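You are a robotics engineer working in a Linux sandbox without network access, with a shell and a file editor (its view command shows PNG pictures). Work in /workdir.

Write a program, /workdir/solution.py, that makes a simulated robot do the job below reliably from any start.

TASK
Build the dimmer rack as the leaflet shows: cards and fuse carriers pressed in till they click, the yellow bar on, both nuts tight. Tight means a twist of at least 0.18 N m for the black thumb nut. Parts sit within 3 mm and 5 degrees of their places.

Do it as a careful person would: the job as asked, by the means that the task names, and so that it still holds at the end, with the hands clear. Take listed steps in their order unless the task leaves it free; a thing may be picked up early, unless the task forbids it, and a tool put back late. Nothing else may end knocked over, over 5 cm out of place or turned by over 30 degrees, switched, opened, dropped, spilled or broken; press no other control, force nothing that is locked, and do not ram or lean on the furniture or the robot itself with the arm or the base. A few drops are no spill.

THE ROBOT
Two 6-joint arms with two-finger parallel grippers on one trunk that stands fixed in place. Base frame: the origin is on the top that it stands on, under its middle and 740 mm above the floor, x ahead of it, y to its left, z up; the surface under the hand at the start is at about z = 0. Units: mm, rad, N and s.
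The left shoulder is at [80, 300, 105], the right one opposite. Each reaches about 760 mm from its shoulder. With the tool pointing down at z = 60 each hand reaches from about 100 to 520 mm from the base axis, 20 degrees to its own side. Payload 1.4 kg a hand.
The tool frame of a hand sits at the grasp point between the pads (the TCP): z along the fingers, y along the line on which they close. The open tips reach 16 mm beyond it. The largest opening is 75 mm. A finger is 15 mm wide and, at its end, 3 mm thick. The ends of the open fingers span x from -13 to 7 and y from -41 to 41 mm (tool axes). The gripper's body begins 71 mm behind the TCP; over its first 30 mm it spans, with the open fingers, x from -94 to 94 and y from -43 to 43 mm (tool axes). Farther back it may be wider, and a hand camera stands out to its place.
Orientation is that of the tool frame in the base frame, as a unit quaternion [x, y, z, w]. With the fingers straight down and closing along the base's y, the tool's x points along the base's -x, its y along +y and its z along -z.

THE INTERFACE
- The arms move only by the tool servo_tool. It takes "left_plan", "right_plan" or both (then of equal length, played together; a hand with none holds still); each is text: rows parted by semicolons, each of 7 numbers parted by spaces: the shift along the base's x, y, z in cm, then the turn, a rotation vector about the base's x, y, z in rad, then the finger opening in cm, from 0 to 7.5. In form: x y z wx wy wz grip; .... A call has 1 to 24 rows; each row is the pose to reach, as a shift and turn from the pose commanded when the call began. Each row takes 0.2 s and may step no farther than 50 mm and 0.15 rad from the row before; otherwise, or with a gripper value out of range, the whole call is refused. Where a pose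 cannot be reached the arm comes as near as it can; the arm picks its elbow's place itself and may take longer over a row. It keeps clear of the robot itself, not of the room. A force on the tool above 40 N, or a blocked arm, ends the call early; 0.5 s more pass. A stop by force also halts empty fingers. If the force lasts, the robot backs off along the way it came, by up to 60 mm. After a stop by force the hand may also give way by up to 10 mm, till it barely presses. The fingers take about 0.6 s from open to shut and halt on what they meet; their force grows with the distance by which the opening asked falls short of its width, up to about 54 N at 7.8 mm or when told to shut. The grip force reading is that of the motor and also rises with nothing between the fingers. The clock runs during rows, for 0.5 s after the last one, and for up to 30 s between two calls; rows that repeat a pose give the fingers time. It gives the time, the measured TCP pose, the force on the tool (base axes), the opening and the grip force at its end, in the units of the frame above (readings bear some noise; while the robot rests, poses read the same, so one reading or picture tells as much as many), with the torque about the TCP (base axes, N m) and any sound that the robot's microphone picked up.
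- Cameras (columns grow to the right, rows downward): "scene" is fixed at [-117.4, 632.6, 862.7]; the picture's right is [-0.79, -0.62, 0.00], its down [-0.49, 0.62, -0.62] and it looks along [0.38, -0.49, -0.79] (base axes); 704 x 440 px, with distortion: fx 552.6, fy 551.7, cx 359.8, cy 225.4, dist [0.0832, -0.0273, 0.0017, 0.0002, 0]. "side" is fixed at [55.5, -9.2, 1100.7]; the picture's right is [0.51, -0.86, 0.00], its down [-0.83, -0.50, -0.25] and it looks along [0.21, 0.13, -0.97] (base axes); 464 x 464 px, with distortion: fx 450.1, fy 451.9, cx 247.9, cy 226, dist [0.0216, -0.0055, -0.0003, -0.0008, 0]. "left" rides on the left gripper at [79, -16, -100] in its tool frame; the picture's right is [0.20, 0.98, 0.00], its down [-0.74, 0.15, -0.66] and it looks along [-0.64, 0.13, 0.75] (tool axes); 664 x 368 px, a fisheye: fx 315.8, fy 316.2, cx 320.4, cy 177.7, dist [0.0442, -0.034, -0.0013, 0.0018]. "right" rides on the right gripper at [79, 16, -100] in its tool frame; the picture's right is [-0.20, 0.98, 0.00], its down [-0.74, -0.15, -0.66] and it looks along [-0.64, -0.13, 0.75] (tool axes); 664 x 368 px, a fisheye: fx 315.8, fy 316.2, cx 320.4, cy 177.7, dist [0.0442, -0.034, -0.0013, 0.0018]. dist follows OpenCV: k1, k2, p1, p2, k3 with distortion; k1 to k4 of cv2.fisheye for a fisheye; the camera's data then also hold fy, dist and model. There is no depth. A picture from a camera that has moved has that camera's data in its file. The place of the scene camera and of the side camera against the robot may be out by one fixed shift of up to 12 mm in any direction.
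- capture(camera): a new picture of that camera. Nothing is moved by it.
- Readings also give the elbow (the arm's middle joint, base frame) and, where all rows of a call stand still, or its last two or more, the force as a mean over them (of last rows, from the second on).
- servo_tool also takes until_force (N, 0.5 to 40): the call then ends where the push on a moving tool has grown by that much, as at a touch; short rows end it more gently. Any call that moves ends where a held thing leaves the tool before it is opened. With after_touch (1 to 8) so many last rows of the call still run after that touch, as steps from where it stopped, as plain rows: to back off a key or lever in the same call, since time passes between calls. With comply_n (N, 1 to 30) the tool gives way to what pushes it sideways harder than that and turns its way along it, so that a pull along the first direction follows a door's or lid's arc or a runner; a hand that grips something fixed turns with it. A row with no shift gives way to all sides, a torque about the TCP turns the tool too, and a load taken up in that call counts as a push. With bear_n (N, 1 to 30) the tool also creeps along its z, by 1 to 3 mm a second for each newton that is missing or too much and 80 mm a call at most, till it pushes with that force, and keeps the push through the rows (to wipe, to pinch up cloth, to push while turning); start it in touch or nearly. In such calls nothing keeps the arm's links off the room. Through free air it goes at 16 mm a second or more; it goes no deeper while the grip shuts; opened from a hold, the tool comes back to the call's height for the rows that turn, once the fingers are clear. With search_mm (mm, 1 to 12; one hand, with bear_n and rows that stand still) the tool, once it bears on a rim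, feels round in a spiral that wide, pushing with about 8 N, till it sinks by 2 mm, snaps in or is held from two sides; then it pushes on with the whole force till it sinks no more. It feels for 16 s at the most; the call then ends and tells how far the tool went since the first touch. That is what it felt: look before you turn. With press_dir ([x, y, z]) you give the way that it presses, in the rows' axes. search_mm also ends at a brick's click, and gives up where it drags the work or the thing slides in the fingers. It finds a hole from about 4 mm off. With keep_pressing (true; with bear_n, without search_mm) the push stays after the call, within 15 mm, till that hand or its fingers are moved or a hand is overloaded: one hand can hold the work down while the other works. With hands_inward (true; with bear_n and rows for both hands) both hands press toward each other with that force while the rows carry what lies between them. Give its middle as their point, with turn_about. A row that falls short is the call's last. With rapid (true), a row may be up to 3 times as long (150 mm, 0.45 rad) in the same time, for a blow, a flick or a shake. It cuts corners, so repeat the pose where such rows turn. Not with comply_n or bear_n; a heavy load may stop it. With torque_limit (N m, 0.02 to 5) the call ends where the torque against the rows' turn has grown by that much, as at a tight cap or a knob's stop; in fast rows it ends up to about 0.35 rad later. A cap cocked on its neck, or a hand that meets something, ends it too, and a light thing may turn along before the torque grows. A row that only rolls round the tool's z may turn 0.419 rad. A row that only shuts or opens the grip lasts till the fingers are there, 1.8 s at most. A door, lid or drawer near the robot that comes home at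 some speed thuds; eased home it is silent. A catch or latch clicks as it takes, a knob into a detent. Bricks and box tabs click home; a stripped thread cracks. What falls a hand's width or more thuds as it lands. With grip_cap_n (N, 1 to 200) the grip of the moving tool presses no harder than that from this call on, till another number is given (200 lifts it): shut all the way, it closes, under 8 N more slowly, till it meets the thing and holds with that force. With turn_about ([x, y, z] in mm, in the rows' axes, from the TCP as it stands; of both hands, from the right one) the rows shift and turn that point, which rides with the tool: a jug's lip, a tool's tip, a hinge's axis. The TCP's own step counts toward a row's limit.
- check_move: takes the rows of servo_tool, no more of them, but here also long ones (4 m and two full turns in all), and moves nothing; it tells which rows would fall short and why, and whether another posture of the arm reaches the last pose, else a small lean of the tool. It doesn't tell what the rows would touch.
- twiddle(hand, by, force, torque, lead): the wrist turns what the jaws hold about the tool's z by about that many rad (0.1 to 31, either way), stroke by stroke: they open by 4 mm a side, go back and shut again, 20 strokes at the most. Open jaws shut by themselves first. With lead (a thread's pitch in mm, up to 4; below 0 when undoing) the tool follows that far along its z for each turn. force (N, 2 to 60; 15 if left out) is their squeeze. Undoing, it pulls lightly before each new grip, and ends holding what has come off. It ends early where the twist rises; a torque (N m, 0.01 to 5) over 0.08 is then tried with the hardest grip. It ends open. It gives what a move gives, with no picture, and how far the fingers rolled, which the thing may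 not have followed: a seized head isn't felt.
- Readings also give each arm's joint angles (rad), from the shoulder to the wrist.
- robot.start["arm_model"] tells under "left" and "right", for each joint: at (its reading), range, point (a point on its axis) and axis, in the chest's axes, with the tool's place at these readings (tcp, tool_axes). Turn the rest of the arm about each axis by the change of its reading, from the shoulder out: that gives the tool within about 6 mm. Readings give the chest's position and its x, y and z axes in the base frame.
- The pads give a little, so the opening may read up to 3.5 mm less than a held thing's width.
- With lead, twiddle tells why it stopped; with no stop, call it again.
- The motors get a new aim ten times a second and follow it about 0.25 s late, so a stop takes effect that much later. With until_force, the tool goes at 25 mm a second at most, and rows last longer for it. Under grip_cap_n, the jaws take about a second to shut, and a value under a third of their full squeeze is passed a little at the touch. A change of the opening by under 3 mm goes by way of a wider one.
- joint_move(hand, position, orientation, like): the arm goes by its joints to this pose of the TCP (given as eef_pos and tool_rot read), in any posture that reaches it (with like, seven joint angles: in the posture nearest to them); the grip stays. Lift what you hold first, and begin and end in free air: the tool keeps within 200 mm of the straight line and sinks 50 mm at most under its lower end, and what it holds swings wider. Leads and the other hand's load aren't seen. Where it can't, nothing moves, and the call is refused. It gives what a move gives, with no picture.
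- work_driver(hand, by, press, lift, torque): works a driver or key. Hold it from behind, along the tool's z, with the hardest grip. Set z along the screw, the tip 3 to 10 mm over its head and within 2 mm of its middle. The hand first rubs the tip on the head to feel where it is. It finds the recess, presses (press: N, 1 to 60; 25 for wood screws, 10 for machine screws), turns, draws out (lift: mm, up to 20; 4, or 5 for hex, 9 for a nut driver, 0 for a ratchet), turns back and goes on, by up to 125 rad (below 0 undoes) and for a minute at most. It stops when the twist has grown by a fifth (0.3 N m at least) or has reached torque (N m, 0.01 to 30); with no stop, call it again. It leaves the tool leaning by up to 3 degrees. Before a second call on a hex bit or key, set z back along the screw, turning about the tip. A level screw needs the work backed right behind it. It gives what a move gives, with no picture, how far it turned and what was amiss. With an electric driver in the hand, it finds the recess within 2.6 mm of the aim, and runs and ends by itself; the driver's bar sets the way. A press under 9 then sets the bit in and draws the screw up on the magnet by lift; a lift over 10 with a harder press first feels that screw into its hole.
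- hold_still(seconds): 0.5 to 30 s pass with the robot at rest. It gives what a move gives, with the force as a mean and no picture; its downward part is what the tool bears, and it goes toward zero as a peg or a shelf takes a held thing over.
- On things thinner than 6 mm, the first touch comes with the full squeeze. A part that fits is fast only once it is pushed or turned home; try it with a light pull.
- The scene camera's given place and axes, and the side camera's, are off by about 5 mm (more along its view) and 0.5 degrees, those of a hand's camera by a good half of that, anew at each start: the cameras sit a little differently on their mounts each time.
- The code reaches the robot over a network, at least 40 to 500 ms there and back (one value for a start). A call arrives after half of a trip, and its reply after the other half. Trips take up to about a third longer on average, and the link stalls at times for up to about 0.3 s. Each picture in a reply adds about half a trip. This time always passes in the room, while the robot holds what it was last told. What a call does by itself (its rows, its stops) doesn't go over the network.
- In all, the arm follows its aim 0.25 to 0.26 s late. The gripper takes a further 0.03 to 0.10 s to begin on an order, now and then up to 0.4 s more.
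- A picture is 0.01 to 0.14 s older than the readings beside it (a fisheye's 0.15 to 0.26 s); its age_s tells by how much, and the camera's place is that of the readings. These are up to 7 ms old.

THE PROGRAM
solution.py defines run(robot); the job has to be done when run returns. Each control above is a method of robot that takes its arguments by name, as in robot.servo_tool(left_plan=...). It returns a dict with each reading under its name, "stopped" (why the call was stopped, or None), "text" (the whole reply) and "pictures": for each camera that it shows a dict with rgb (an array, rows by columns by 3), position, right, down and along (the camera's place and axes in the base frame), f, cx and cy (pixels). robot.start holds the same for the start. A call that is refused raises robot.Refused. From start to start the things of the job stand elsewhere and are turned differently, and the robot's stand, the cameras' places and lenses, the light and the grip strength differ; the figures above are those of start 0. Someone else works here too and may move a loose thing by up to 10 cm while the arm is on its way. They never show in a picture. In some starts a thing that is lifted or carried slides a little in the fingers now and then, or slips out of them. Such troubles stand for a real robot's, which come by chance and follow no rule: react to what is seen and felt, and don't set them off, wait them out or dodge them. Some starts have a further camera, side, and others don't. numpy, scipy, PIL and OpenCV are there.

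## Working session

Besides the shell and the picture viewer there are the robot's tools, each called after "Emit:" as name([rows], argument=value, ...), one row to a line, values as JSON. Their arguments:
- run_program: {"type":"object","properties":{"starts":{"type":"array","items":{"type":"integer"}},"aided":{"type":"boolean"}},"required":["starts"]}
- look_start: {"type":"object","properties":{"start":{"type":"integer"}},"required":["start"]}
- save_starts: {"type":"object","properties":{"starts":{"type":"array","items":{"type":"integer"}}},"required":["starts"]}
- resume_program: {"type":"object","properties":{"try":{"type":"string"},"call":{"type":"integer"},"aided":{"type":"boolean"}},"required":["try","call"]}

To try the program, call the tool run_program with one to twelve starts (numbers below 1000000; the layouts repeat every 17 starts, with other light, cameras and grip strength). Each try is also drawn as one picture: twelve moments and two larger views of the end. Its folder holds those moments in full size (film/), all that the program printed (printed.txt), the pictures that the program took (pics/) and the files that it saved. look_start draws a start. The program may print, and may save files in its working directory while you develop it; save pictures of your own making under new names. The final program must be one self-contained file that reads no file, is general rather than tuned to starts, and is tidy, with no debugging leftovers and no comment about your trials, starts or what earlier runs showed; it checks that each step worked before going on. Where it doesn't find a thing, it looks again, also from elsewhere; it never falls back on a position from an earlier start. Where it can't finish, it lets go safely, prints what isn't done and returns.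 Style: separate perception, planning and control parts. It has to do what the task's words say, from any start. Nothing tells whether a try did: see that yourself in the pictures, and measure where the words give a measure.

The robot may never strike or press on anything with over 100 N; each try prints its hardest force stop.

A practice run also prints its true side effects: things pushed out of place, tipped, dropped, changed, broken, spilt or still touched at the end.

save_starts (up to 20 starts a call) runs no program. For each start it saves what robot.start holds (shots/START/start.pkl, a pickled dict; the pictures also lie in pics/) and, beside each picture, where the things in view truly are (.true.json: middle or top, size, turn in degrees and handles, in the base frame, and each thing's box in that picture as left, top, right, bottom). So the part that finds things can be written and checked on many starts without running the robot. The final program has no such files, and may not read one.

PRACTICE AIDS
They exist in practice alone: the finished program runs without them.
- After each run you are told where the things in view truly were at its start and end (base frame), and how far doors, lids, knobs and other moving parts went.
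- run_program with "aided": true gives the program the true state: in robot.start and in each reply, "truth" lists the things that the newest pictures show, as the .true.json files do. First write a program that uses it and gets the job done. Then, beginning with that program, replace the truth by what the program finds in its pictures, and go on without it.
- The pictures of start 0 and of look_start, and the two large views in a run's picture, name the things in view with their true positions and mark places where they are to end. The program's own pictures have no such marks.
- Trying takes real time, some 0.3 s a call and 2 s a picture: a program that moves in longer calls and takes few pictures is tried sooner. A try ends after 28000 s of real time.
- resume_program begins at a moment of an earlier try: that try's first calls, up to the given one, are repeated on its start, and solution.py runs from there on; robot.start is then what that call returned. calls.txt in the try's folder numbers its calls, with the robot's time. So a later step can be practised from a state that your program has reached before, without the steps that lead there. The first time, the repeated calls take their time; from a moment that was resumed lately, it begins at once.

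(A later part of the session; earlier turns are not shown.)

```bash
cd /workdir; cat src/c_view.py src/d_calib.py
```

```text
# =====================================================================================
# Perception, part 1: pictures of the hand cameras, their colours and their edges
# =====================================================================================

# Colours as blobs in (log red / green, log blue / green, log green), the board being white:
# colour, weight, middle, spread of each, and the three correlations.
COLOUR_BLOBS = np.array([
    (BOARD, 0.05, 0.06, -0.20, -0.04, 0.029, 0.086, 0.14, -0.70, -0.18, 0.16),
    (BOARD, 0.95, 0.00, 0.00, -0.03, 0.020, 0.021, 0.17, -0.01, 0.02, 0.08),
    (BOARD, 0.03, -0.04, -0.02, -0.80, 0.050, 0.045, 0.35, 0.00, 0.00, 0.00),
    (MAT, 0.96, -0.29, 0.24, -0.35, 0.027, 0.022, 0.15, -0.16, 0.03, 0.02),
    (MAT, 0.04, -0.30, 0.21, -1.00, 0.050, 0.045, 0.35, 0.00, 0.00, 0.00),
    (GREY, 0.09, -0.12, 0.06, -1.64, 0.071, 0.063, 0.27, 0.56, 0.23, 0.08),
    (GREY, 0.91, -0.03, 0.07, -0.82, 0.029, 0.036, 0.32, -0.21, 0.22, 0.15),
    (BLACK, 0.26, -0.15, 0.14, -1.74, 0.100, 0.101, 0.32, -0.29, -0.10, 0.08),
    (BLACK, 0.74, 0.00, 0.03, -1.28, 0.033, 0.036, 0.29, 0.00, 0.05, 0.30),
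    (BLUE, 0.08, -0.56, 0.43, -1.38, 0.138, 0.069, 0.25, 0.10, -0.11, 0.13),
    (BLUE, 0.92, -0.42, 0.47, -0.77, 0.094, 0.054, 0.27, -0.78, 0.44, -0.29),
    (RED, 0.16, 0.87, -0.13, -1.56, 0.110, 0.094, 0.29, -0.01, -0.46, 0.04),
    (RED, 0.84, 0.83, -0.06, -1.00, 0.136, 0.044, 0.31, -0.61, -0.73, 0.56),
    (GREEN, 0.09, -0.51, -0.39, -1.16, 0.117, 0.070, 0.34, -0.06, 0.41, -0.14),
    (GREEN, 0.91, -0.55, -0.42, -0.57, 0.087, 0.062, 0.20, 0.85, 0.39, 0.40),
    (PCB, 0.06, -0.90, -0.28, -0.74, 0.189, 0.148, 0.17, 0.82, 0.42, 0.36),
    (PCB, 0.76, -0.60, -0.33, -0.60, 0.150, 0.058, 0.17, 0.78, 0.29, 0.22),
    (PCB, 0.18, -0.25, -0.14, -0.41, 0.136, 0.093, 0.36, 0.92, 0.81, 0.80),
    (YELLOW, 0.13, 0.17, -0.87, -0.53, 0.025, 0.158, 0.20, -0.44, -0.03, 0.22),
    (YELLOW, 0.87, 0.16, -0.76, 0.04, 0.021, 0.126, 0.12, -0.37, -0.11, 0.25),
    (GOLD, 0.85, 0.19, -0.54, -0.29, 0.037, 0.068, 0.31, -0.57, -0.07, 0.01),
    (GOLD, 0.15, 0.05, -0.33, 0.46, 0.050, 0.114, 0.11, -0.63, -0.45, 0.31),
    (ORANGE, 1.00, 0.49, -0.60, -0.50, 0.055, 0.142, 0.29, -0.75, 0.02, 0.00),
    (PINK, 1.00, 0.39, 0.08, -0.55, 0.037, 0.024, 0.35, 0.12, -0.40, 0.24),
    (METAL, 0.36, -0.07, 0.08, -0.69, 0.067, 0.056, 0.25, -0.83, 0.68, -0.65),
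    (METAL, 0.64, 0.02, 0.00, -0.16, 0.025, 0.031, 0.33, -0.23, 0.07, 0.47),
    (HOLE, 1.00, 0.05, -0.20, -1.80, 0.100, 0.350, 0.55, -0.70, 0.30, -0.30),
])
COLOUR_SHARES = np.array([0.25, 0.25, 0.15, 0.1, 0.03, 0.02, 0.02, 0.08, 0.02, 0.01, 0.01, 0.01, 0.02, 0.01], np.float32)
GRAZING = 0.12  # Faces seen this flat mirror the room.


def colour_features(rgb, white):
    logs = np.log(np.asarray(rgb, np.float32) / np.float32(white) + np.float32(0.05))
    return np.stack([logs[..., 0] - logs[..., 1], logs[..., 2] - logs[..., 1], logs[..., 1]], axis=-1)


def colour_likelihood(rgb, white):
    """How well pixels fit each colour; the last entry stands for an unknown colour."""
    features = colour_features(rgb, white).reshape(-1, 3)
    fits = np.zeros((ANY + 1, len(features)), np.float32)
    for colour, weight, *rest in COLOUR_BLOBS:
        a, b, c = rest[6:]
        root = np.linalg.cholesky(np.array([[1, a, b], [a, 1, c], [b, c, 1]]) * np.outer(rest[3:6], rest[3:6]))
        off = np.float32(np.linalg.inv(root)) @ (features - np.float32(rest[:3])).T
        tail = 1 / (1 + (off * off).sum(axis=0) / 5)
        fits[int(colour)] += np.float32(weight / root.diagonal().prod()) * (tail * tail) ** 2
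    fits[ANY] = COLOUR_SHARES @ fits[:ANY] + 0.3
    return fits.T.reshape(np.shape(rgb)[:-1] + (ANY + 1,))


class Lens:
    """A fisheye lens."""

    def __init__(self, picture):
        self.focal = np.array([picture["f"], picture["fy"]], np.float32)
        self.centre = np.array([picture["cx"], picture["cy"]], np.float32)
        self.k = [np.float32(k) for k in picture["dist"]]
        self.size = np.array(picture["rgb"].shape[1::-1])
        cells = np.stack(np.meshgrid(*(np.arange(n // 2) for n in self.size)), axis=-1) * 2 + 0.5
        self.cell_rays, self.cell_used = self.rays(cells).astype(np.float32), self.sees(cells)

    def stretch(self, angle):
        s, k = angle * angle, self.k
        return 1 + s * (k[0] + s * (k[1] + s * (k[2] + s * k[3])))

    def project(self, points):
        out = np.sqrt(points[..., 0] ** 2 + points[..., 1] ** 2) + 1e-6
        angle = np.minimum(np.arctan2(out, points[..., 2]), 1.5)
        return self.centre + self.focal * points[..., :2] * (angle * self.stretch(angle) / out)[..., None]

    def rays(self, pixels):
        flat = (pixels - self.centre) / self.focal
        out = angle = np.linalg.norm(flat, axis=-1, keepdims=True) + 1e-9
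        for _ in range(5):
            angle = out / self.stretch(angle)
        return np.concatenate([flat / out * np.sin(angle), np.cos(angle)], axis=-1)

    def sees(self, pixels, border=3):
        return ((pixels > border) & (pixels < self.size - 1 - border)).all(axis=-1) & (
            np.linalg.norm((pixels - self.centre) / self.focal, axis=-1) < 1.0)


def cast(things, origin, rays):
    """Depth, colour and face number where rays first meet any of the things (pairs of body and pose)."""
    depth, colour, face = np.full(len(rays), np.inf), np.full(len(rays), ANY), np.full(len(rays), -1)
    for number, (body, T) in enumerate(things):
        reach, met = body.cast(apply(inv(T), origin), rays @ T[:3, :3])
        nearer = reach < depth
        depth[nearer], colour[nearer] = reach[nearer], body.colours[met[nearer]]
        face[nearer] = 10000 * number + met[nearer]
    return depth, colour, face


class View:
    """One picture of a hand camera, with all that is known about how it was taken."""

    def __init__(self, rgb, lens, hand, stances):
        self.rgb, self.lens, self.hand, self.stances = rgb, lens, hand, stances
        self.white, self.camera, self.robot_parts, self.sighting = None, ORIGIN, [], None

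    def sample(self, pixels):
        return cv2.remap(self.rgb.astype(np.float32), pixels.astype(np.float32), None, cv2.INTER_LINEAR,
                         borderMode=cv2.BORDER_REPLICATE)

    def outline(self, body, T, others):
        """The body's edge points that should show: index, pixel, normal, colours on both sides."""
        to_camera = inv(self.camera) @ T
        points = apply(to_camera, body.edge)
        facing = np.einsum("ijk,ik->ij", body.sides, unit(inv(to_camera)[:3, 3] - body.edge)) > 0
        pixels = self.lens.project(points)
        along = self.lens.project(points + body.tangent @ to_camera[:3, :3].T) - pixels
        clear = np.linalg.norm(along, axis=1) * np.linalg.norm(points, axis=1) > 0.3 * self.lens.focal[0]
        index = np.flatnonzero(clear & self.lens.sees(pixels) & facing.any(axis=1)
                               & ~(body.smooth & facing.all(axis=1)))
        pixels, normals = pixels[index], unit(along[index]) @ [[0, 1], [-1, 0]]
        probes = pixels + np.multiply.outer([0, -0.9, 0.9], normals)
        depth, colour, face = (a.reshape(3, -1) for a in cast(
            [(body, T)] + list(others) + self.robot_parts, self.camera[:3, 3],
            self.lens.rays(probes.reshape(-1, 2)) @ self.camera[:3, :3].T))
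        span = np.linalg.norm(points[index], axis=1)
        shown = (depth[0] > span - 0.6) & (depth[1:].min(axis=0) > span - 12) & (face[1] != face[2])
        return index[shown], pixels[shown], normals[shown], colour[1:, shown].T

    def find_edges(self, body, T, others, reach):
        """Seeks the body's edges within so many pixels. Gives for each edge point its place on the body,
        the plane through the camera on which it was seen, and how good the match is (0 to 1)."""
        index, pixels, normals, colours = self.outline(body, T, others)
        if not len(index):
            return np.zeros((0, 3)), np.zeros((0, 3)), np.zeros(0)
        step = 0.5 if reach < 6 else 1.0
        pad, half = int(3 / step), int(round(0.5 / step + 0.01))
        offsets = np.arange(-int(reach / step) - pad, int(reach / step) + pad + 1) * step
        line = pixels[:, None] + offsets[:, None] * normals[:, None]
        beside = (normals @ [[0, 1], [-1, 0]])[:, None]
        rgb = (self.sample(line) + self.sample(line + beside) + self.sample(line - beside)) / 3
        level = ndimage.uniform_filter1d(rgb.mean(axis=2), 2 * pad + 1, axis=1) + 0.25 * np.mean(self.white)
        jump = np.linalg.norm(np.roll(rgb, -half, axis=1) - np.roll(rgb, half, axis=1), axis=2) / (2 * half * step)
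        fits = colour_likelihood(rgb, self.white)
        odds = np.take_along_axis(fits, colours[:, None, :], axis=2)
        known = colours != ANY
        rival = np.where((colours[:, 0] != colours[:, 1])[:, None, None], odds[..., ::-1], 0) + fits[..., ANY:]
        belief = ndimage.uniform_filter1d(odds / (odds + 0.5 * rival), pad - 1, axis=1)
        before, after = np.roll(belief, pad // 2, axis=1), np.roll(belief, -(pad // 2), axis=1)
        change = np.clip(((before - after) * [1, -1] * known[:, None]).sum(axis=2)
                         / np.maximum(known.sum(axis=1), 1)[:, None], 0, 1)
        match = np.where((colours[:, 0] == colours[:, 1])[:, None],
                         0.5 * before[..., 0] * after[..., 0], 0.12 + change) * known.any(axis=1)[:, None]
        peak = (jump >= np.roll(jump, 1, axis=1)) & (jump > np.roll(jump, -1, axis=1))
        score = (np.minimum(match * 1.3, 1) * np.tanh(jump / level / 0.12) * peak)[:, pad:-pad]
        best = (score * np.exp(-0.7 * (offsets[pad:-pad] / reach) ** 2)).argmax(axis=1)
        rows = np.arange(len(index))
        low, middle, high = (jump[rows, best + pad + k] for k in (-1, 0, 1))
        fine = np.clip(0.5 * (high - low) / np.maximum(2 * middle - low - high, 1e-6), -0.5, 0.5)
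        found = pixels + (offsets[best + pad] + fine * step)[:, None] * normals
        planes = unit(np.cross(self.lens.rays(found), self.lens.rays(found + beside[:, 0])))
        return body.edge[index], planes, score[rows, best]


def edge_rows(to_camera, points, planes, focal):
    """Misfit of edge points in pixels, and how it changes with a shift and a turn in the body's axes."""
    seen = apply(to_camera, points)
    scale = focal / np.linalg.norm(seen, axis=1)
    pull = planes @ to_camera[:3, :3] * scale[:, None]
    return (planes * seen).sum(axis=1) * scale, np.c_[pull, np.cross(points, pull)]


def about(point):
    """Turns a small shift and turn at the origin into the same motion, told at the given point."""
    lever = np.eye(6)
    lever[:3, 3:] = np.cross(np.eye(3), point).T
    return lever


def spring_at(point, mm, rad):
    return about(point).T @ np.diag(np.repeat([mm ** -2.0, rad ** -2.0], 3)) @ about(point)


def fit_pose(body, T, views, others, reaches, spring, rest=None):
    """Moves a body till its edges lie on those in the views, held by a spring to its pose of rest.
    Gives the pose, the share of its edges that were found there, and the information matrix."""
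    rest = T if rest is None else rest
    for reach in reaches:
        found = [view.find_edges(body, T, others, reach) for view in views]
        quality = np.concatenate([f[2] for f in found])
        for _ in range(4):
            rows = [edge_rows(inv(v.camera) @ T, f[0], f[1], v.lens.focal[0]) for v, f in zip(views, found)]
            misfit, slopes = (np.concatenate(part) for part in zip(*rows))
            weights = quality ** 2 / (1 + (misfit / max(reach / 4, 0.6)) ** 2) / max(reach / 3, 1)
            information = slopes.T @ (slopes * weights[:, None])
            pull = slopes.T @ (weights * misfit) + spring @ six(inv(rest) @ T)
            T = T @ small(-np.linalg.solve(information + spring, pull))
    share = (np.minimum(quality / 0.3, 1) * (abs(misfit) < 1.2)).sum() / (len(misfit) + 5)
    return T, share, information


def evolve(score, states, vary, spread, rounds, rng):
    """Improves the best of some guesses side by side. A round: how many to keep, tries for each, step size."""
    values = score(states)
    for keep, tries, size in rounds:
        best = np.argsort(-values)[:keep]
        states, values, rows = states[best], values[best], np.arange(len(best))
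        steps = rng.normal(0, size, (len(best), tries, len(spread))) * spread
        young = vary(np.repeat(states, tries, axis=0), steps.reshape(-1, len(spread)))
        marks = score(young).reshape(-1, tries)
        order = np.argsort(-marks, axis=1)[:, :max(tries // 5, 2)]
        mean = vary(states, steps[rows[:, None], order].mean(axis=1))
        pool = np.stack([states, young[rows * tries + order[:, 0]], mean])
        marks = np.stack([values, marks[rows, order[:, 0]], score(mean)])
        states, values = pool[marks.argmax(axis=0), rows], marks.max(axis=0)
    order = np.argsort(-values)
    return states[order], values[order]


class Evidence:
    """How much better each colour explains the cells (2 x 2 pixels) of a view than the known things do."""

    def __init__(self, view, fixed):
        self.view, self.shape = view, view.lens.cell_used.shape
        fits = colour_likelihood(cv2.resize(view.rgb, self.shape[::-1], interpolation=cv2.INTER_AREA), view.white)
        self.fits = np.log(fits + np.float32(0.15) * fits[..., ANY:]).astype(np.float16)
        self.backdrop = self.render(list(fixed) + view.robot_parts,
                                    np.where(view.lens.cell_used, np.inf, 0), np.full(self.shape, ANY))
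        self.explain([])

    def render(self, things, depth, colour):
        rays = self.view.lens.cell_rays.reshape(-1, 3) @ np.float32(self.view.camera[:3, :3].T)
        reach, met, _ = (a.reshape(self.shape) for a in cast(things, self.view.camera[:3, 3], rays))
        return np.float32(np.minimum(reach, depth)), np.int8(np.where(reach < depth, met, colour))

    def explain(self, things):
        """Takes these loose things as known, too."""
        self.depth, self.colour = self.render(things, *self.backdrop)
        self.explained = np.max([np.take_along_axis(self.fits, np.roll(self.colour, by, (0, 1))[..., None], axis=2)
                                 for by in ((0, 0), (0, 1), (0, -1), (1, 0), (-1, 0))], axis=0).astype(np.float32)

    def gain(self, cell, colour):
        return np.clip(self.fits.ravel()[cell * (ANY + 1) + colour] - self.explained.ravel()[cell], -2.5, 2.5)

    def cells(self, x, y, z):
        """The cell in which points (in the camera's axes) show, and their distance."""
        lens, out = self.view.lens, np.sqrt(x * x + y * y) + np.float32(1e-6)
        angle = np.minimum(np.arctan2(out, z), np.float32(1.5))
        scale = angle * lens.stretch(angle) / out
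        column, row = (np.clip((lens.centre[k] + 0.5) / 2 + lens.focal[k] / 2 * scale * value, 0,
                               self.shape[1 - k] - 1).astype(np.int32) for k, value in enumerate((x, y)))
        return row * self.shape[1] + column, np.sqrt(out * out + z * z)

    def weigh(self, skin, to_camera):
        """For each of some poses of a body's skin: the gain summed over its cells, and the number of those."""
        seen = np.float32(to_camera[:, :3, :3]) @ skin.points.T + np.float32(to_camera[:, :3, 3:])
        cell, span = self.cells(seen[:, 0], seen[:, 1], seen[:, 2])
        eyes = np.float32(inv(to_camera)[:, :3, 3])
        facing = (eyes @ skin.normals.T - (skin.points * skin.normals).sum(axis=1)) / span
        size = (np.maximum(facing - GRAZING, 0) / (1 - GRAZING) * skin.areas[((eyes - skin.middle) @ skin.sides.T).argmax(axis=1)]
                * (span < self.depth.ravel()[cell] + 4) * (self.view.lens.focal[0] / 2 / np.maximum(span, 170)) ** 2)
        return (size * self.gain(cell, skin.colours)).sum(axis=1), size.sum(axis=1)


# =====================================================================================
# Perception, part 2: where the hands and their cameras truly are, learnt from the fixture
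# =====================================================================================

WRIST_LIMIT = 1.35


class ArmModel:
    """Turns joint readings into true poses in the world. Its unknowns are the pose of the arm's foot,
    an offset and a sag of each joint, and the seat of the camera."""

    SPREAD = np.r_[[20] * 3, [0.02] * 3, [0.012] * 3, [0.04] * 3,
                   1e-6, 0.001, 0.002, 0.008, 0.01, 0.004, 2.5, 2.5, 5, [0.005] * 3]

    def __init__(self, hand, stand):
        self.hand, self.stand, self.sightings, self.finger_sighting = hand, stand, [], None
        self.adopt(np.zeros(len(self.SPREAD)))

    def adopt(self, x):
        self.x, self.base, self.mount = x, self.foot(x), MOUNT[self.hand] @ small(x[18:])

    def foot(self, x):
        return self.stand @ shift(*ARM_BASE[self.hand]) @ small(x[..., :6]) @ shift(*-ARM_BASE[self.hand])

    def bend(self, q, x=None):
        """True joint angles less the read ones."""
        x = self.x if x is None else x
        return x[..., 6:12] + x[..., 12:18] * gravity_torques(self.hand, q)

    def tool(self, q):
        """The tool's true pose at these joint readings."""
        return self.base @ forward(self.hand, q + self.bend(q))

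    def camera(self, q, x):
        return self.foot(x) @ forward(self.hand, q + self.bend(q, x)) @ MOUNT[self.hand] @ small(x[..., 18:])

    def joints(self, T):
        """The joint readings at which the tool truly has these poses, and how far they are from a limit."""
        true, margin = inverse(self.hand, inv(self.base) @ T)
        q = true - self.bend(true - self.x[6:12])
        read_margin = np.minimum(q - JOINT_LOW, JOINT_HIGH - q).min(axis=-1)
        return q, np.minimum(np.minimum(margin, read_margin), WRIST_LIMIT - abs(q[..., 4]))

    def things(self, q, gap):
        """The arm as bodies with poses."""
        starts, ends, axis, tool = link_ends(self.hand, q + self.bend(q))
        links = self.base @ pose(frame(ends - starts, axis + 0.01), starts)
        return gripper_things(self.base @ tool, gap) + [(CAMERA_ARM, self.base @ tool)] + list(zip(LINKS, links))

    def refit(self):
        """Fits the unknowns to all sightings, trusting those less that don't go with the rest."""
        q, seen, weight = (np.array(column) for column in zip(*self.sightings))
        x, probes = self.x, np.r_[np.zeros((1, len(self.x))), np.diag(1e-3 * self.SPREAD)]
        for round_ in range(5):
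            trials = (x + probes)[:, None]
            misfit, weights = six(seen @ inv(self.camera(q, trials))), weight
            if self.finger_sighting:
                mount, finger_weight = self.finger_sighting
                misfit = np.concatenate([misfit, six(mount @ inv(MOUNT[self.hand] @ small(trials[..., 18:])))], 1)
                weights = np.r_[weight, finger_weight[None]]
            slopes = np.moveaxis(misfit[1:] - misfit[0], 0, -1) / 1e-3
            strain = np.einsum("ni,nij,nj->n", misfit[0], weights, misfit[0])
            weights = weights / (1 + strain / max(12.0, 2 * np.median(strain)))[:, None, None]
            pull = np.einsum("nik,nij->kj", slopes, weights @ misfit[0][..., None])[:, 0] + x / self.SPREAD
            stiffness = np.einsum("nik,nil->kl", slopes, weights @ slopes) + np.eye(len(x))
            x = x - self.SPREAD * np.linalg.solve(stiffness, pull)
        self.adopt(x)


def loosened(information, spring):
    """The information that is left when a measured pose hangs on a spring."""
    return information - information @ np.linalg.solve(information + spring, information)


def slack_at(camera):
    return spring_at(camera[:3, 3], 0.45, 0.0018)


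def place_view(view, models):
    """Sets the view's camera from the arm's model and its own sighting, and the robot's parts in it."""
    q, gap = view.stances[view.hand]
    model = models[view.hand]
    view.camera = model.tool(q) @ model.mount
    if view.sighting:
        seen, information = view.sighting
        misfit = six(seen @ inv(view.camera))
        view.camera = small(np.linalg.solve(information + slack_at(view.camera), information @ misfit)) @ view.camera
    other = other_hand(view.hand)
    view.robot_parts = (gripper_things(view.camera @ inv(model.mount), gap) + model.things(q, gap)[4:6]
                        + models[other].things(*view.stances[other]) + [(STAND, model.base)])


def sight_fixture(view, others, reaches):
    """Measures the camera's pose against the fixture's edges. Gives the share of them that was found."""
    spring = spring_at(view.camera[:3, 3], 2.0 * reaches[0], 0.006 * reaches[0])
    T, share, information = fit_pose(FIXTURE, ORIGIN, [view], [(ROOM, ORIGIN)] + others, reaches, spring)
    view.sighting = (inv(T) @ view.camera, information) if share > 0.25 else None
    return share


def sighting_row(view):
    seen, information = view.sighting
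    return view.stances[view.hand][0], seen, loosened(information, slack_at(seen))


def sight_fingers(views, model):
    """Measures the camera's seat against the open fingers, in a picture from which the background is washed out."""
    washed = View(np.uint8(np.sort([v.rgb for v in views], axis=0)[len(views) // 2:].mean(axis=0)),
                  views[0].lens, model.hand, None)
    washed.white, washed.camera = views[0].white, model.mount
    spring = spring_at(model.mount[:3, 3], 5.0, 0.004)
    T, share, information = fit_pose(OPEN_FINGERS, ORIGIN, [washed], [], (12, 8, 5, 3, 2), spring)
    if share > 0.25:
        model.finger_sighting = (inv(T) @ washed.camera, loosened(information, spring_at(np.zeros(3), 0.3, 0.01)))
    return share


def board_white(views):
    """The colour that the lit board has for one camera."""
    samples = []
    for view in views:
        rays = view.lens.cell_rays[::4, ::4].reshape(-1, 3) @ view.camera[:3, :3].T
        colour = cast([(FIXTURE, ORIGIN)] + view.robot_parts, view.camera[:3, 3], rays)[1]
        samples.append(view.rgb[::8, ::8].reshape(-1, 3)[colour == BOARD] + 1.0)
    samples = np.concatenate(samples)
    plain = samples[(abs(np.log(samples[:, 2] / samples[:, 0])) < 0.3)
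                    & (abs(np.log(samples[:, 1] ** 2 / samples[:, 0] / samples[:, 2])) < 0.3)]
    low, high = np.percentile(plain[:, 1], (55, 90))
    return np.median(plain[(plain[:, 1] >= low) & (plain[:, 1] <= high)], axis=0)


def search_fixture(views, models, rng):
    """Finds the fixture by its colours, and with it the wrists' largest errors."""
    on_mat = Body(FIXTURE.solids + [box((-240, 200), (-480, 480), (-1, 0), MAT, traced=False)], edge_step=500.0)
    skin = Skin(on_mat, 30.0, lambda points, normals, areas: (areas > 300) & (normals[:, 2] > -0.5))
    clues = [Evidence(view, []) for view in views]
    for clue in clues:
        clue.fits = ndimage.uniform_filter(np.clip(clue.fits - clue.explained, -2.5, 2.5), (3, 3, 1))
        clue.explained[:] = 0

    def unknowns(states, hand):
        x = np.zeros((len(states), len(ArmModel.SPREAD)))
        x[:, [0, 1, 2, 9, 10, 11]] = states[:, 3:9] if hand == "left" else states[:, 9:15]
        return x

    def placement(states):
        return pose(axis_turn(2, states[:, 2]), np.c_[states[:, :2], np.zeros(len(states))])

    def score(states):
        return sum(clue.weigh(skin, inv(models[v.hand].camera(v.stances[v.hand][0], unknowns(states, v.hand)))
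                              @ placement(states))[0] for v, clue in zip(views, clues))

    guesses = np.array([(x, y, turn) + (0.0,) * 12 for x in range(-120, 121, 30) for y in range(-300, 301, 30)
                        for turn in (-0.2, 0.0, 0.2)])
    spread = np.r_[12, 12, 0.03, [5, 5, 5, 0.02, 0.02, 0.02] * 2]
    rounds = [(4, 40, 1.0)] * 3 + [(1, 80, size) for size in (1.0, 0.7, 0.7, 0.5, 0.5, 0.3, 0.3, 0.2, 0.2)]
    best = evolve(score, guesses, np.add, spread, rounds, rng)[0][:1]
    for hand, model in models.items():
        model.stand = inv(placement(best)[0]) @ model.stand
        model.adopt(unknowns(best, hand)[0])
```

```bash
cd /workdir; cat src/d_find.py src/e_scene.py
```

```text
# =====================================================================================
# Perception, part 3: finding the loose parts in several views at once
# =====================================================================================

# The colour that gives each kind away, and where on the part it lies.
MARKS = {"control card": (GREEN, (6, 0, 84)), "power card": (RED, (6, 0, 84)), "triac card": (BLUE, (6, 0, 84)),
         "bar": (YELLOW, (0, 0, 7)), "fuse carrier": (BLACK, (0, 0, 31)), "nut": (BLACK, (0, 0, 9))}
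SKINS = {kind: [Skin(body, step * (1.0 if body.radius > 30 else 0.4)) for step in (14.0, 6.0)]
         for kind, body in SHAPES.items()}
FLOOR = [(FIXTURE, ORIGIN), (ROOM, ORIGIN)]


def above_floor(points):
    on_board = (abs(points[..., 0]) < 148) & (abs(points[..., 1]) < 378)
    return points[..., 2] - BOARD_TOP * on_board


def find_leaflet(clues, rng):
    """The pose of the leaflet on its stand behind the board, by its white page against the mat."""
    page = Skin(LEAFLET, 16.0, lambda points, normals, areas: (normals[:, 0] < -0.5) & (points[:, 2] < 90))
    page.colours[:] = BOARD

    def placement(states):
        return pose(axis_turn(2, states[:, 2]), np.c_[states[:, :2], np.zeros(len(states))])

    def score(states):
        return sum(clue.weigh(page, inv(clue.view.camera) @ placement(states))[0] for clue in clues)

    guesses = np.array([(x, y, 0.0) for x in range(250, 331, 20) for y in range(-200, 201, 25)])
    rounds = [(3, 20, 1.0), (1, 40, 0.7), (1, 40, 0.5), (1, 40, 0.3)]
    return placement(evolve(score, guesses, np.add, np.array([10, 15, 0.05]), rounds, rng)[0])[0]


def shown_best(clues, point, count):
    """The views that have a point nearest and in plain sight."""
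    around = point + np.r_[np.eye(3), -np.eye(3)[:2], [(0, 0, 0)]] * 12.0
    marks = []
    for clue in clues:
        cell, span = clue.cells(*apply(inv(clue.view.camera), around).T)
        marks.append(((span < clue.depth.ravel()[cell] + 4) / np.maximum(span, 200) ** 2).sum())
    return [clues[k] for k in np.argsort(marks)[::-1][:count] if marks[k] > 0]


def support(kind, poses, clues, fine=1):
    """How much better the views are explained with such a part at each of the poses, and over how many cells."""
    weighed = [clue.weigh(SKINS[kind][fine], inv(clue.view.camera) @ poses) for clue in clues]
    return np.sum(weighed, axis=0) if clues else np.zeros((2, len(poses)))


def seeds(clues, colour, low, high, tried):
    """The places within a box at which most views show a colour that nothing known explains."""
    step = 6.0 if colour == BLACK else 8.0
    grid = np.float32(np.stack(np.meshgrid(*map(np.arange, low, high, [step] * 3), indexing="ij"), axis=-1))
    points, total, weights = grid.reshape(-1, 3), 0.0, 1.0
    for clue in clues:
        to_camera = np.float32(inv(clue.view.camera))
        cell, span = clue.cells(*(to_camera[:3, :3] @ points.T + to_camera[:3, 3:]))
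        weight = (span < clue.depth.ravel()[cell] + 4) * np.minimum(350 / span, 1) ** 2
        gain = np.maximum(clue.gain(cell, colour), clue.gain(cell, ORANGE) if colour == BLACK else -1.5)
        total, weights = total + weight * np.maximum(gain, -1.5), weights + weight
    in_rack = (abs(points[:, 0] - SLOT_X) < 56) & (abs(points[:, 1]) < 120) & (points[:, 2] < GUIDE_TOP - 10)
    total = ndimage.uniform_filter((total / weights * ~in_rack).reshape(grid.shape[:3]), 2)
    peaks = np.flatnonzero((total == ndimage.maximum_filter(total, 5)) & (total > 0.25))
    return [point for point in points[peaks[np.argsort(-total.ravel()[peaks])]] - step / 2
            if all(np.linalg.norm(point - old) > 10 for old in tried)]


def starts_at(kind, seed, rng):
    """All ways in which a part might lie with its mark at a place."""
    mark = np.array(MARKS[kind][1], float)
    if kind == "bar":
        turns = axis_turn(2, np.arange(60) * math.pi / 60)[:, None] @ axis_turn(1, np.arange(2) * math.pi / 2)
        return (pose(turns.reshape(-1, 1, 3, 3), seed)
                @ pose(p=np.outer(np.arange(-100, 101, 25), EY) - mark)).reshape(-1, 4, 4)
    turns = Rotation.random(1500 if kind in CARDS else 150, rng).as_matrix()
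    poses = pose(np.r_[turns, axis_turn(2, np.arange(12) * math.pi / 6)], seed) @ shift(*-mark)
    return poses[np.argsort(abs(above_floor(apply(poses, SHAPES[kind].corners)).min(axis=1) - 2))[:700]]


def unlike(kind, poses, count):
    """The first few poses that differ clearly from all before them."""
    axes = poses[:, :3, 2:3] if kind in ROUND else poses[:, :3, :3]
    kept = []
    for k in range(len(poses)):
        if len(kept) < count and all((axes[k] * axes[j]).sum(axis=0).min() < 0.93 for j in kept):
            kept.append(k)
    return poses[kept]


def search_poses(kind, starts, clues, rng, resting=True):
    """A few unlike poses, near those given, that explain the views well."""
    body, mark = SHAPES[kind], np.array(MARKS[kind][1], float)
    probes, size = body.corners[ConvexHull(body.corners).vertices], np.ptp(body.corners, axis=0)

    def score(poses, fine=0):
        height = above_floor(apply(poses, probes)).min(axis=1) * resting
        gain, cells = support(kind, poses, clues, fine)
        return gain - cells * (0.1 * np.maximum(-height - 1.5, 0) + 0.05 * np.clip(height - 1.5, 0, 3))

    def vary(poses, steps):
        pivot = mark + rng.uniform(0, 1.3) * (body.middle - mark)
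        return poses @ shift(*pivot) @ small(steps) @ shift(*-pivot)

    spread = np.r_[2.5 + 0.04 * size, np.minimum(20 / np.maximum(np.roll(size, 1), np.roll(size, 2)), 0.3)]
    poses = unlike(kind, evolve(score, starts, vary, spread, [(40, 10, 1.0)], rng)[0], 14)
    poses = evolve(score, poses, vary, spread, [(14, 16, 0.9), (10, 20, 0.7), (7, 24, 0.6), (7, 24, 0.4)], rng)[0]
    return evolve(lambda poses: score(poses, 1), unlike(kind, poses, 3), vary, spread,
                  [(3, 16, 0.4), (3, 16, 0.3), (3, 16, 0.2), (2, 20, 0.15)], rng)[0]


def slid_poses(kind, T, pads, across, clues, rng):
    """A few unlike poses into which a held part may have slid or turned between the pads, and that explain
    the views well. Across the pads it may be out by so much."""
    spread, tied = np.array([4, across, 4, 0.02, 0.12, 0.02]), [1, 3, 5]

    def poses(states):
        return pads @ small(states) @ inv(pads) @ T

    def score(states):
        gain, cells = support(kind, poses(states), clues)
        return gain - 0.04 * cells * ((states / spread)[:, tied] ** 2).sum(axis=1)

    starts = rng.normal(0, 1, (300, 6)) * spread
    starts[120:, 4] = rng.uniform(-math.pi, math.pi, 180)
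    rounds = [(24, 12, 0.8), (16, 16, 0.5), (12, 16, 0.3), (12, 16, 0.15)]
    return unlike(kind, poses(evolve(score, starts, np.add, spread, rounds, rng)[0]), 3)


def flipped(kind, T):
    """The pose of a round part turned end for end about its grip, in which it looks much the same."""
    return T @ shift(*MARKS[kind][1]) @ spin(EX, math.pi) @ shift(*np.negative(MARKS[kind][1]))


def guesses_at(kind, seed, clues, others, rng):
    if not clues:
        return []
    poses = search_poses(kind, starts_at(kind, seed, rng), clues, rng)
    if kind in ROUND:
        upright = shift(*apply(poses[0], MARKS[kind][1]) * (1, 1, 0))
        poses = np.r_[poses, [flipped(kind, poses[0]), moved(upright, -above_floor(upright[:3, 3]) * EZ)]]
    return [Guess(kind, T, clues, others) for T in poses]


class Guess:
    """A part as some views suggest it: fitted to their edges, and rated by these and by their colours."""

    def __init__(self, kind, T, clues, others, spring=None, rest=None, reaches=(6, 4, 2.5, 2)):
        self.kind, self.body, self.clues = kind, SHAPES[kind], clues
        spring = spring_at(self.body.middle, 4.0, 0.15) if spring is None else spring
        self.T, self.share, information = fit_pose(
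            self.body, T, [clue.view for clue in clues[:5]], FLOOR + others, reaches, spring, rest)
        self.information = information + spring
        self.weigh()

    def weigh(self):
        gain, self.cells = support(self.kind, self.T[None], self.clues)[:, 0]
        self.gain = gain / (self.cells + 10)
        self.merit = (self.gain + 0.3) * self.share ** 1.5 * self.cells ** 0.25

    @property
    def sound(self):
        """Whether it is good enough to be believed on its own."""
        return self.gain > 0.7 and self.share > (0.63 if self.kind in ROUND else 0.55)

    @property
    def likely(self):
        """Whether it is good enough to be believed where such a part is expected."""
        return self.gain > 0.4 and self.share > 0.35 or self.gain > -0.1 and self.share > 0.6


def find_parts(clues, wanted, known, low, high, rng):
    """Finds as many parts of each kind as are wanted within a box, the plainest first."""
    found, wanted, others = [], dict(wanted), list(known)
    for clue in clues:
        clue.explain(known)
    for kinds in (CARDS + ("bar",), ("fuse carrier", "nut")):
        tried = []
        for _ in range(3):
            guesses = []
            for colour in sorted({MARKS[kind][0] for kind in kinds if wanted.get(kind)}):
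                rivals = [kind for kind in kinds if MARKS[kind][0] == colour]
                top = np.minimum(high, (high[0], high[1], 70 if colour == BLACK else 130))
                count = sum(wanted.get(kind, 0) for kind in rivals) + 2
                for seed in seeds(clues, colour, low, top, tried if colour == BLACK else [])[:count]:
                    tried.append(seed)
                    guesses += [guess for kind in rivals
                                for guess in guesses_at(kind, seed, shown_best(clues, seed, 7), others, rng)]
            DEBUG.append([(g.kind, apply(g.T, g.body.middle).round(), round(np.degrees(np.arccos(g.T[2, 2]))), round(g.gain, 2), round(g.share, 2), round(g.cells), round(g.merit, 1)) for g in guesses])  # DEV
            while guesses:
                best = max(guesses, key=lambda guess: guess.merit * guess.sound)
                guesses = [guess for guess in guesses if guess is not best and guess.sound]
                if best.sound and wanted.get(best.kind):
                    found.append(best)
                    wanted[best.kind] -= 1
                    others.append((best.body, best.T))
                    for clue in clues:
                        clue.explain(others)
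                    for guess in guesses:
                        guess.weigh()
            if not any(wanted.get(kind) for kind in kinds):
                break
    return found
DEBUG = []  # DEV


# =====================================================================================
# Perception, part 4: the scene as it is believed to be, and looking at it
# =====================================================================================

BOARD_GUESS = (360.0, 0.0, 0.0)
BENCH_LOW, BENCH_HIGH = np.array([-340.0, -570.0, 6.0]), np.array([215.0, 560.0, 130.0])


def hold_information(hold, slide, twist):
    """How firmly a held part's pose is known, if it may have slid and twisted so much between the pads."""
    to_tool = shift(z=-PAD_Z) @ hold
    lever = np.array([six(to_tool @ small(1e-3 * row) @ inv(to_tool)) for row in np.eye(6)]).T / 1e-3
    return lever.T @ np.diag(np.array([slide, 0.7, slide, 0.02, twist, 0.02]) ** -2.0) @ lever


class Part:
    """A part, its pose, how firmly that is known (as an information matrix), and how far it has got."""

    def __init__(self, kind, T, information):
        self.kind, self.body, self.T, self.information = kind, SHAPES[kind], T, information
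        self.place, self.fast, self.set_aside, self.bad_grips = None, False, False, []


class Scene:
    """The arms, the parts found so far, and room that is kept clear because it hasn't been seen yet."""

    def __init__(self, robot):
        self.rng, self.arms, self.parts = np.random.default_rng(0), {}, []
        self.models = {hand: ArmModel(hand, shift(*-np.array(BOARD_GUESS))) for hand in HANDS}
        for hand in HANDS:
            self.arms[hand] = Arm(robot, hand, self.models[hand], self.arms)
        self.lens = {hand: Lens(robot.start["pictures"][hand]) for hand in HANDS}
        self.white, self.leaflet, self.unseen, self.masks = {}, [], [], {}

    def holder(self, part):
        return next((arm for arm in self.arms.values() if arm.load is part), None)

    def pose_of(self, part):
        arm = self.holder(part)
        return arm.tool @ arm.hold if arm else part.T

    def middle_of(self, part):
        return apply(self.pose_of(part), part.body.middle)

    def lying(self):
        """The parts that are neither held nor in a place."""
        return [part for part in self.parts if not part.place and not self.holder(part)]

    def loose(self, without=()):
        """The leaflet and the parts, as bodies with poses."""
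        return self.leaflet + [(part.body, self.pose_of(part)) for part in self.parts if part not in without]

    def things(self, without=()):
        """All but the arms."""
        return FLOOR + [(STAND, self.models["left"].base)] + self.loose(without)

    def obstacles(self, hand, without=()):
        other = self.arms[other_hand(hand)]
        return (self.things(list(without) + [self.arms[hand].load]) + self.unseen
                + other.model.things(other.q, other.gap))

    def missing(self):
        return {kind: count - sum(part.kind == kind for part in self.parts) for kind, count in KIT.items()}

    def free_cells(self, hand, gap):
        """How far each cell of a camera's picture is from its border and from its own gripper (0 to 1)."""
        key = (hand, round(gap / 3))
        if key not in self.masks:
            lens, mount = self.lens[hand], self.models[hand].mount
            depth = cast(gripper_things(ORIGIN, gap), mount[:3, 3], lens.cell_rays.reshape(-1, 3) @ mount[:3, :3].T)[0]
            room = ndimage.distance_transform_edt(np.isinf(depth).reshape(lens.cell_used.shape) & lens.cell_used)
            self.masks[key] = np.clip((room - 3) / 16, 0, 1)
        return self.masks[key]

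    def snap(self, hand):
        """A new view, placed by the arm's model alone."""
        rgb = np.array(self.arms[hand].picture()["rgb"], np.uint8)
        view = View(rgb, self.lens[hand], hand, {h: (arm.q, arm.gap) for h, arm in self.arms.items()})
        view.white = self.white.get(hand)
        place_view(view, self.models)
        return view

    def look(self, hand):
        """A new view, checked against the fixture; the arm's model learns from it."""
        view, model = self.snap(hand), self.models[hand]
        share = sight_fixture(view, self.loose(), (8, 5, 3, 2) if len(model.sightings) < 8 else (5, 3, 2))
        if view.sighting:
            log('      look', hand, 'share %.2f' % share, 'off', six(inv(view.camera) @ view.sighting[0]) * [1, 1, 1, 57, 57, 57])  # DEV
            model.sightings.append(sighting_row(view))
            model.refit()
            place_view(view, self.models)
        return view

    def calibrate(self, views):
        """Finds the fixture and first models of the arms from a few views. Tells whether it has."""
        def set_white():
            for hand in HANDS:
                self.white[hand] = board_white([v for v in views if v.hand == hand])
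            for view in views:
                view.white = self.white[view.hand]

        set_white()
        search_fixture(views, self.models, self.rng)
        for reaches in ((14, 9, 5, 3), (6, 4, 3, 2)):
            for view in views:
                view.sighting = None
                place_view(view, self.models)
            set_white()
            shares = [sight_fixture(view, [], reaches) for view in views]
            for hand, model in self.models.items():
                model.sightings = [sighting_row(v) for v in views if v.hand == hand and v.sighting]
                if model.sightings:
                    model.refit()
        for view in views:
            place_view(view, self.models)
        return np.median(shares) > 0.4 and min(len(model.sightings) for model in self.models.values()) >= 2

    def find_missing(self, views, low=BENCH_LOW, high=BENCH_HIGH):
        """Adds the missing parts that the views show within a box."""
        for view in views:
            place_view(view, self.models)
        clues = [Evidence(view, FLOOR) for view in views]
        self.leaflet = self.leaflet or [(LEAFLET, find_leaflet(clues, self.rng))]
        for guess in find_parts(clues, self.missing(), self.loose(), np.maximum(low, BENCH_LOW),
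                                np.minimum(high, BENCH_HIGH), self.rng):
            self.parts.append(Part(guess.kind, guess.T, guess.information))
            log('   found', guess.kind, self.middle_of(self.parts[-1]), 'tilt %.0f gain %.2f share %.2f' % (np.degrees(np.arccos(guess.T[2, 2])), guess.gain, guess.share))  # DEV

    def rivals(self, part, clues, others, mm):
        """Guesses for a part that has been moved a little, or has slid in the hand."""
        T, middle, arm = self.pose_of(part), part.body.middle, self.holder(part)
        if arm:
            poses = slid_poses(part.kind, T, arm.tool @ shift(z=PAD_Z), max(mm, 0.7), clues, self.rng)
            return [Guess(part.kind, P, clues, others, loosened(hold_information(inv(arm.tool) @ P, 3.0, 0.1),
                                                                spring_at(middle, mm, 0.01))) for P in poses]
        steps = np.r_[np.zeros((1, 6)), self.rng.normal(0, 1, (200, 6)) * np.repeat([4, 0.15], 3)]
        poses = search_poses(part.kind, T @ shift(*middle) @ small(steps) @ shift(*-middle), clues, self.rng)
        return [Guess(part.kind, P, clues, others, rest=T if gap_between(P, T)[1] < 0.3 else P) for P in poses]

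    def locate(self, part, views, mm=0.7, rad=0.012):
        """Measures a part anew; it is thought to have stayed put within so much.
        Gives False if the views should show it and don't."""
        T, others, middle, arm = self.pose_of(part), self.loose([part]), part.body.middle, self.holder(part)
        clues = [Evidence(view, FLOOR + others) for view in views]
        if support(part.kind, T[None], clues)[1, 0] < 30:
            log('      hidden', part.kind)  # DEV
            return True
        first = Guess(part.kind, T, clues, others, loosened(part.information, spring_at(middle, mm, rad)),
                      reaches=(9, 6, 4, 2.5, 2)[mm < 2.5:])
        log('      locate', part.kind, 'gain %.2f share %.2f cells %d' % (first.gain, first.share, first.cells), 'by', about(middle) @ six(inv(T) @ first.T) * [1, 1, 1, 57, 57, 57])  # DEV
        rivals = [] if first.sound and first.share > 0.7 else self.rivals(part, clues, others, mm)
        if part.kind in ROUND and not arm:
            rivals.append(Guess(part.kind, flipped(part.kind, first.T), clues, others))
        guess = max([first] + [rival for rival in rivals if rival.sound or rival.T[:3, 2] @ T[:3, 2] > 0.95],
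                    key=lambda guess: guess.merit + 0.2 * abs(guess.merit) * (guess is first))
        guess is first or log('      again ', part.kind, 'gain %.2f share %.2f cells %d' % (guess.gain, guess.share, guess.cells), 'by', about(middle) @ six(inv(T) @ guess.T) * [1, 1, 1, 57, 57, 57])  # DEV
        if not guess.likely:
            return False
        if part.kind in ROUND:
            guess.T = pose(frame(guess.T[:3, 2], T[:3, 1]), guess.T[:3, 3])
        part.T, part.information = guess.T, guess.information
        if arm:
            arm.hold = inv(arm.tool) @ guess.T
        return True

    def strays(self, view, point):
        """The parts lying near a point that a view doesn't show as it should."""
        near = [part for part in self.lying() if np.linalg.norm(self.middle_of(part) - point) < 130]
        weighed = [support(part.kind, part.T[None], [Evidence(view, FLOOR + self.loose([part]))])[:, 0] for part in near]
        log('      strays', [(part.kind, round(gain / (cells + 10), 2), round(cells)) for part, (gain, cells) in zip(near, weighed)])  # DEV
        return [part for part, (gain, cells) in zip(near, weighed) if cells > 100 and gain < 0.6 * cells]

    def lying_on(self, part):
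        """The parts that would be lifted with this one."""
        points, eye = apply(part.T, SKINS[part.kind][1].points), self.middle_of(part) + 3000 * EZ
        span = np.linalg.norm(points - eye, axis=1)
        return [other for other in self.lying() if other is not part
                and (cast([(other.body, other.T)], eye, unit(points - eye))[0] < span - 1).sum() > 5]
```

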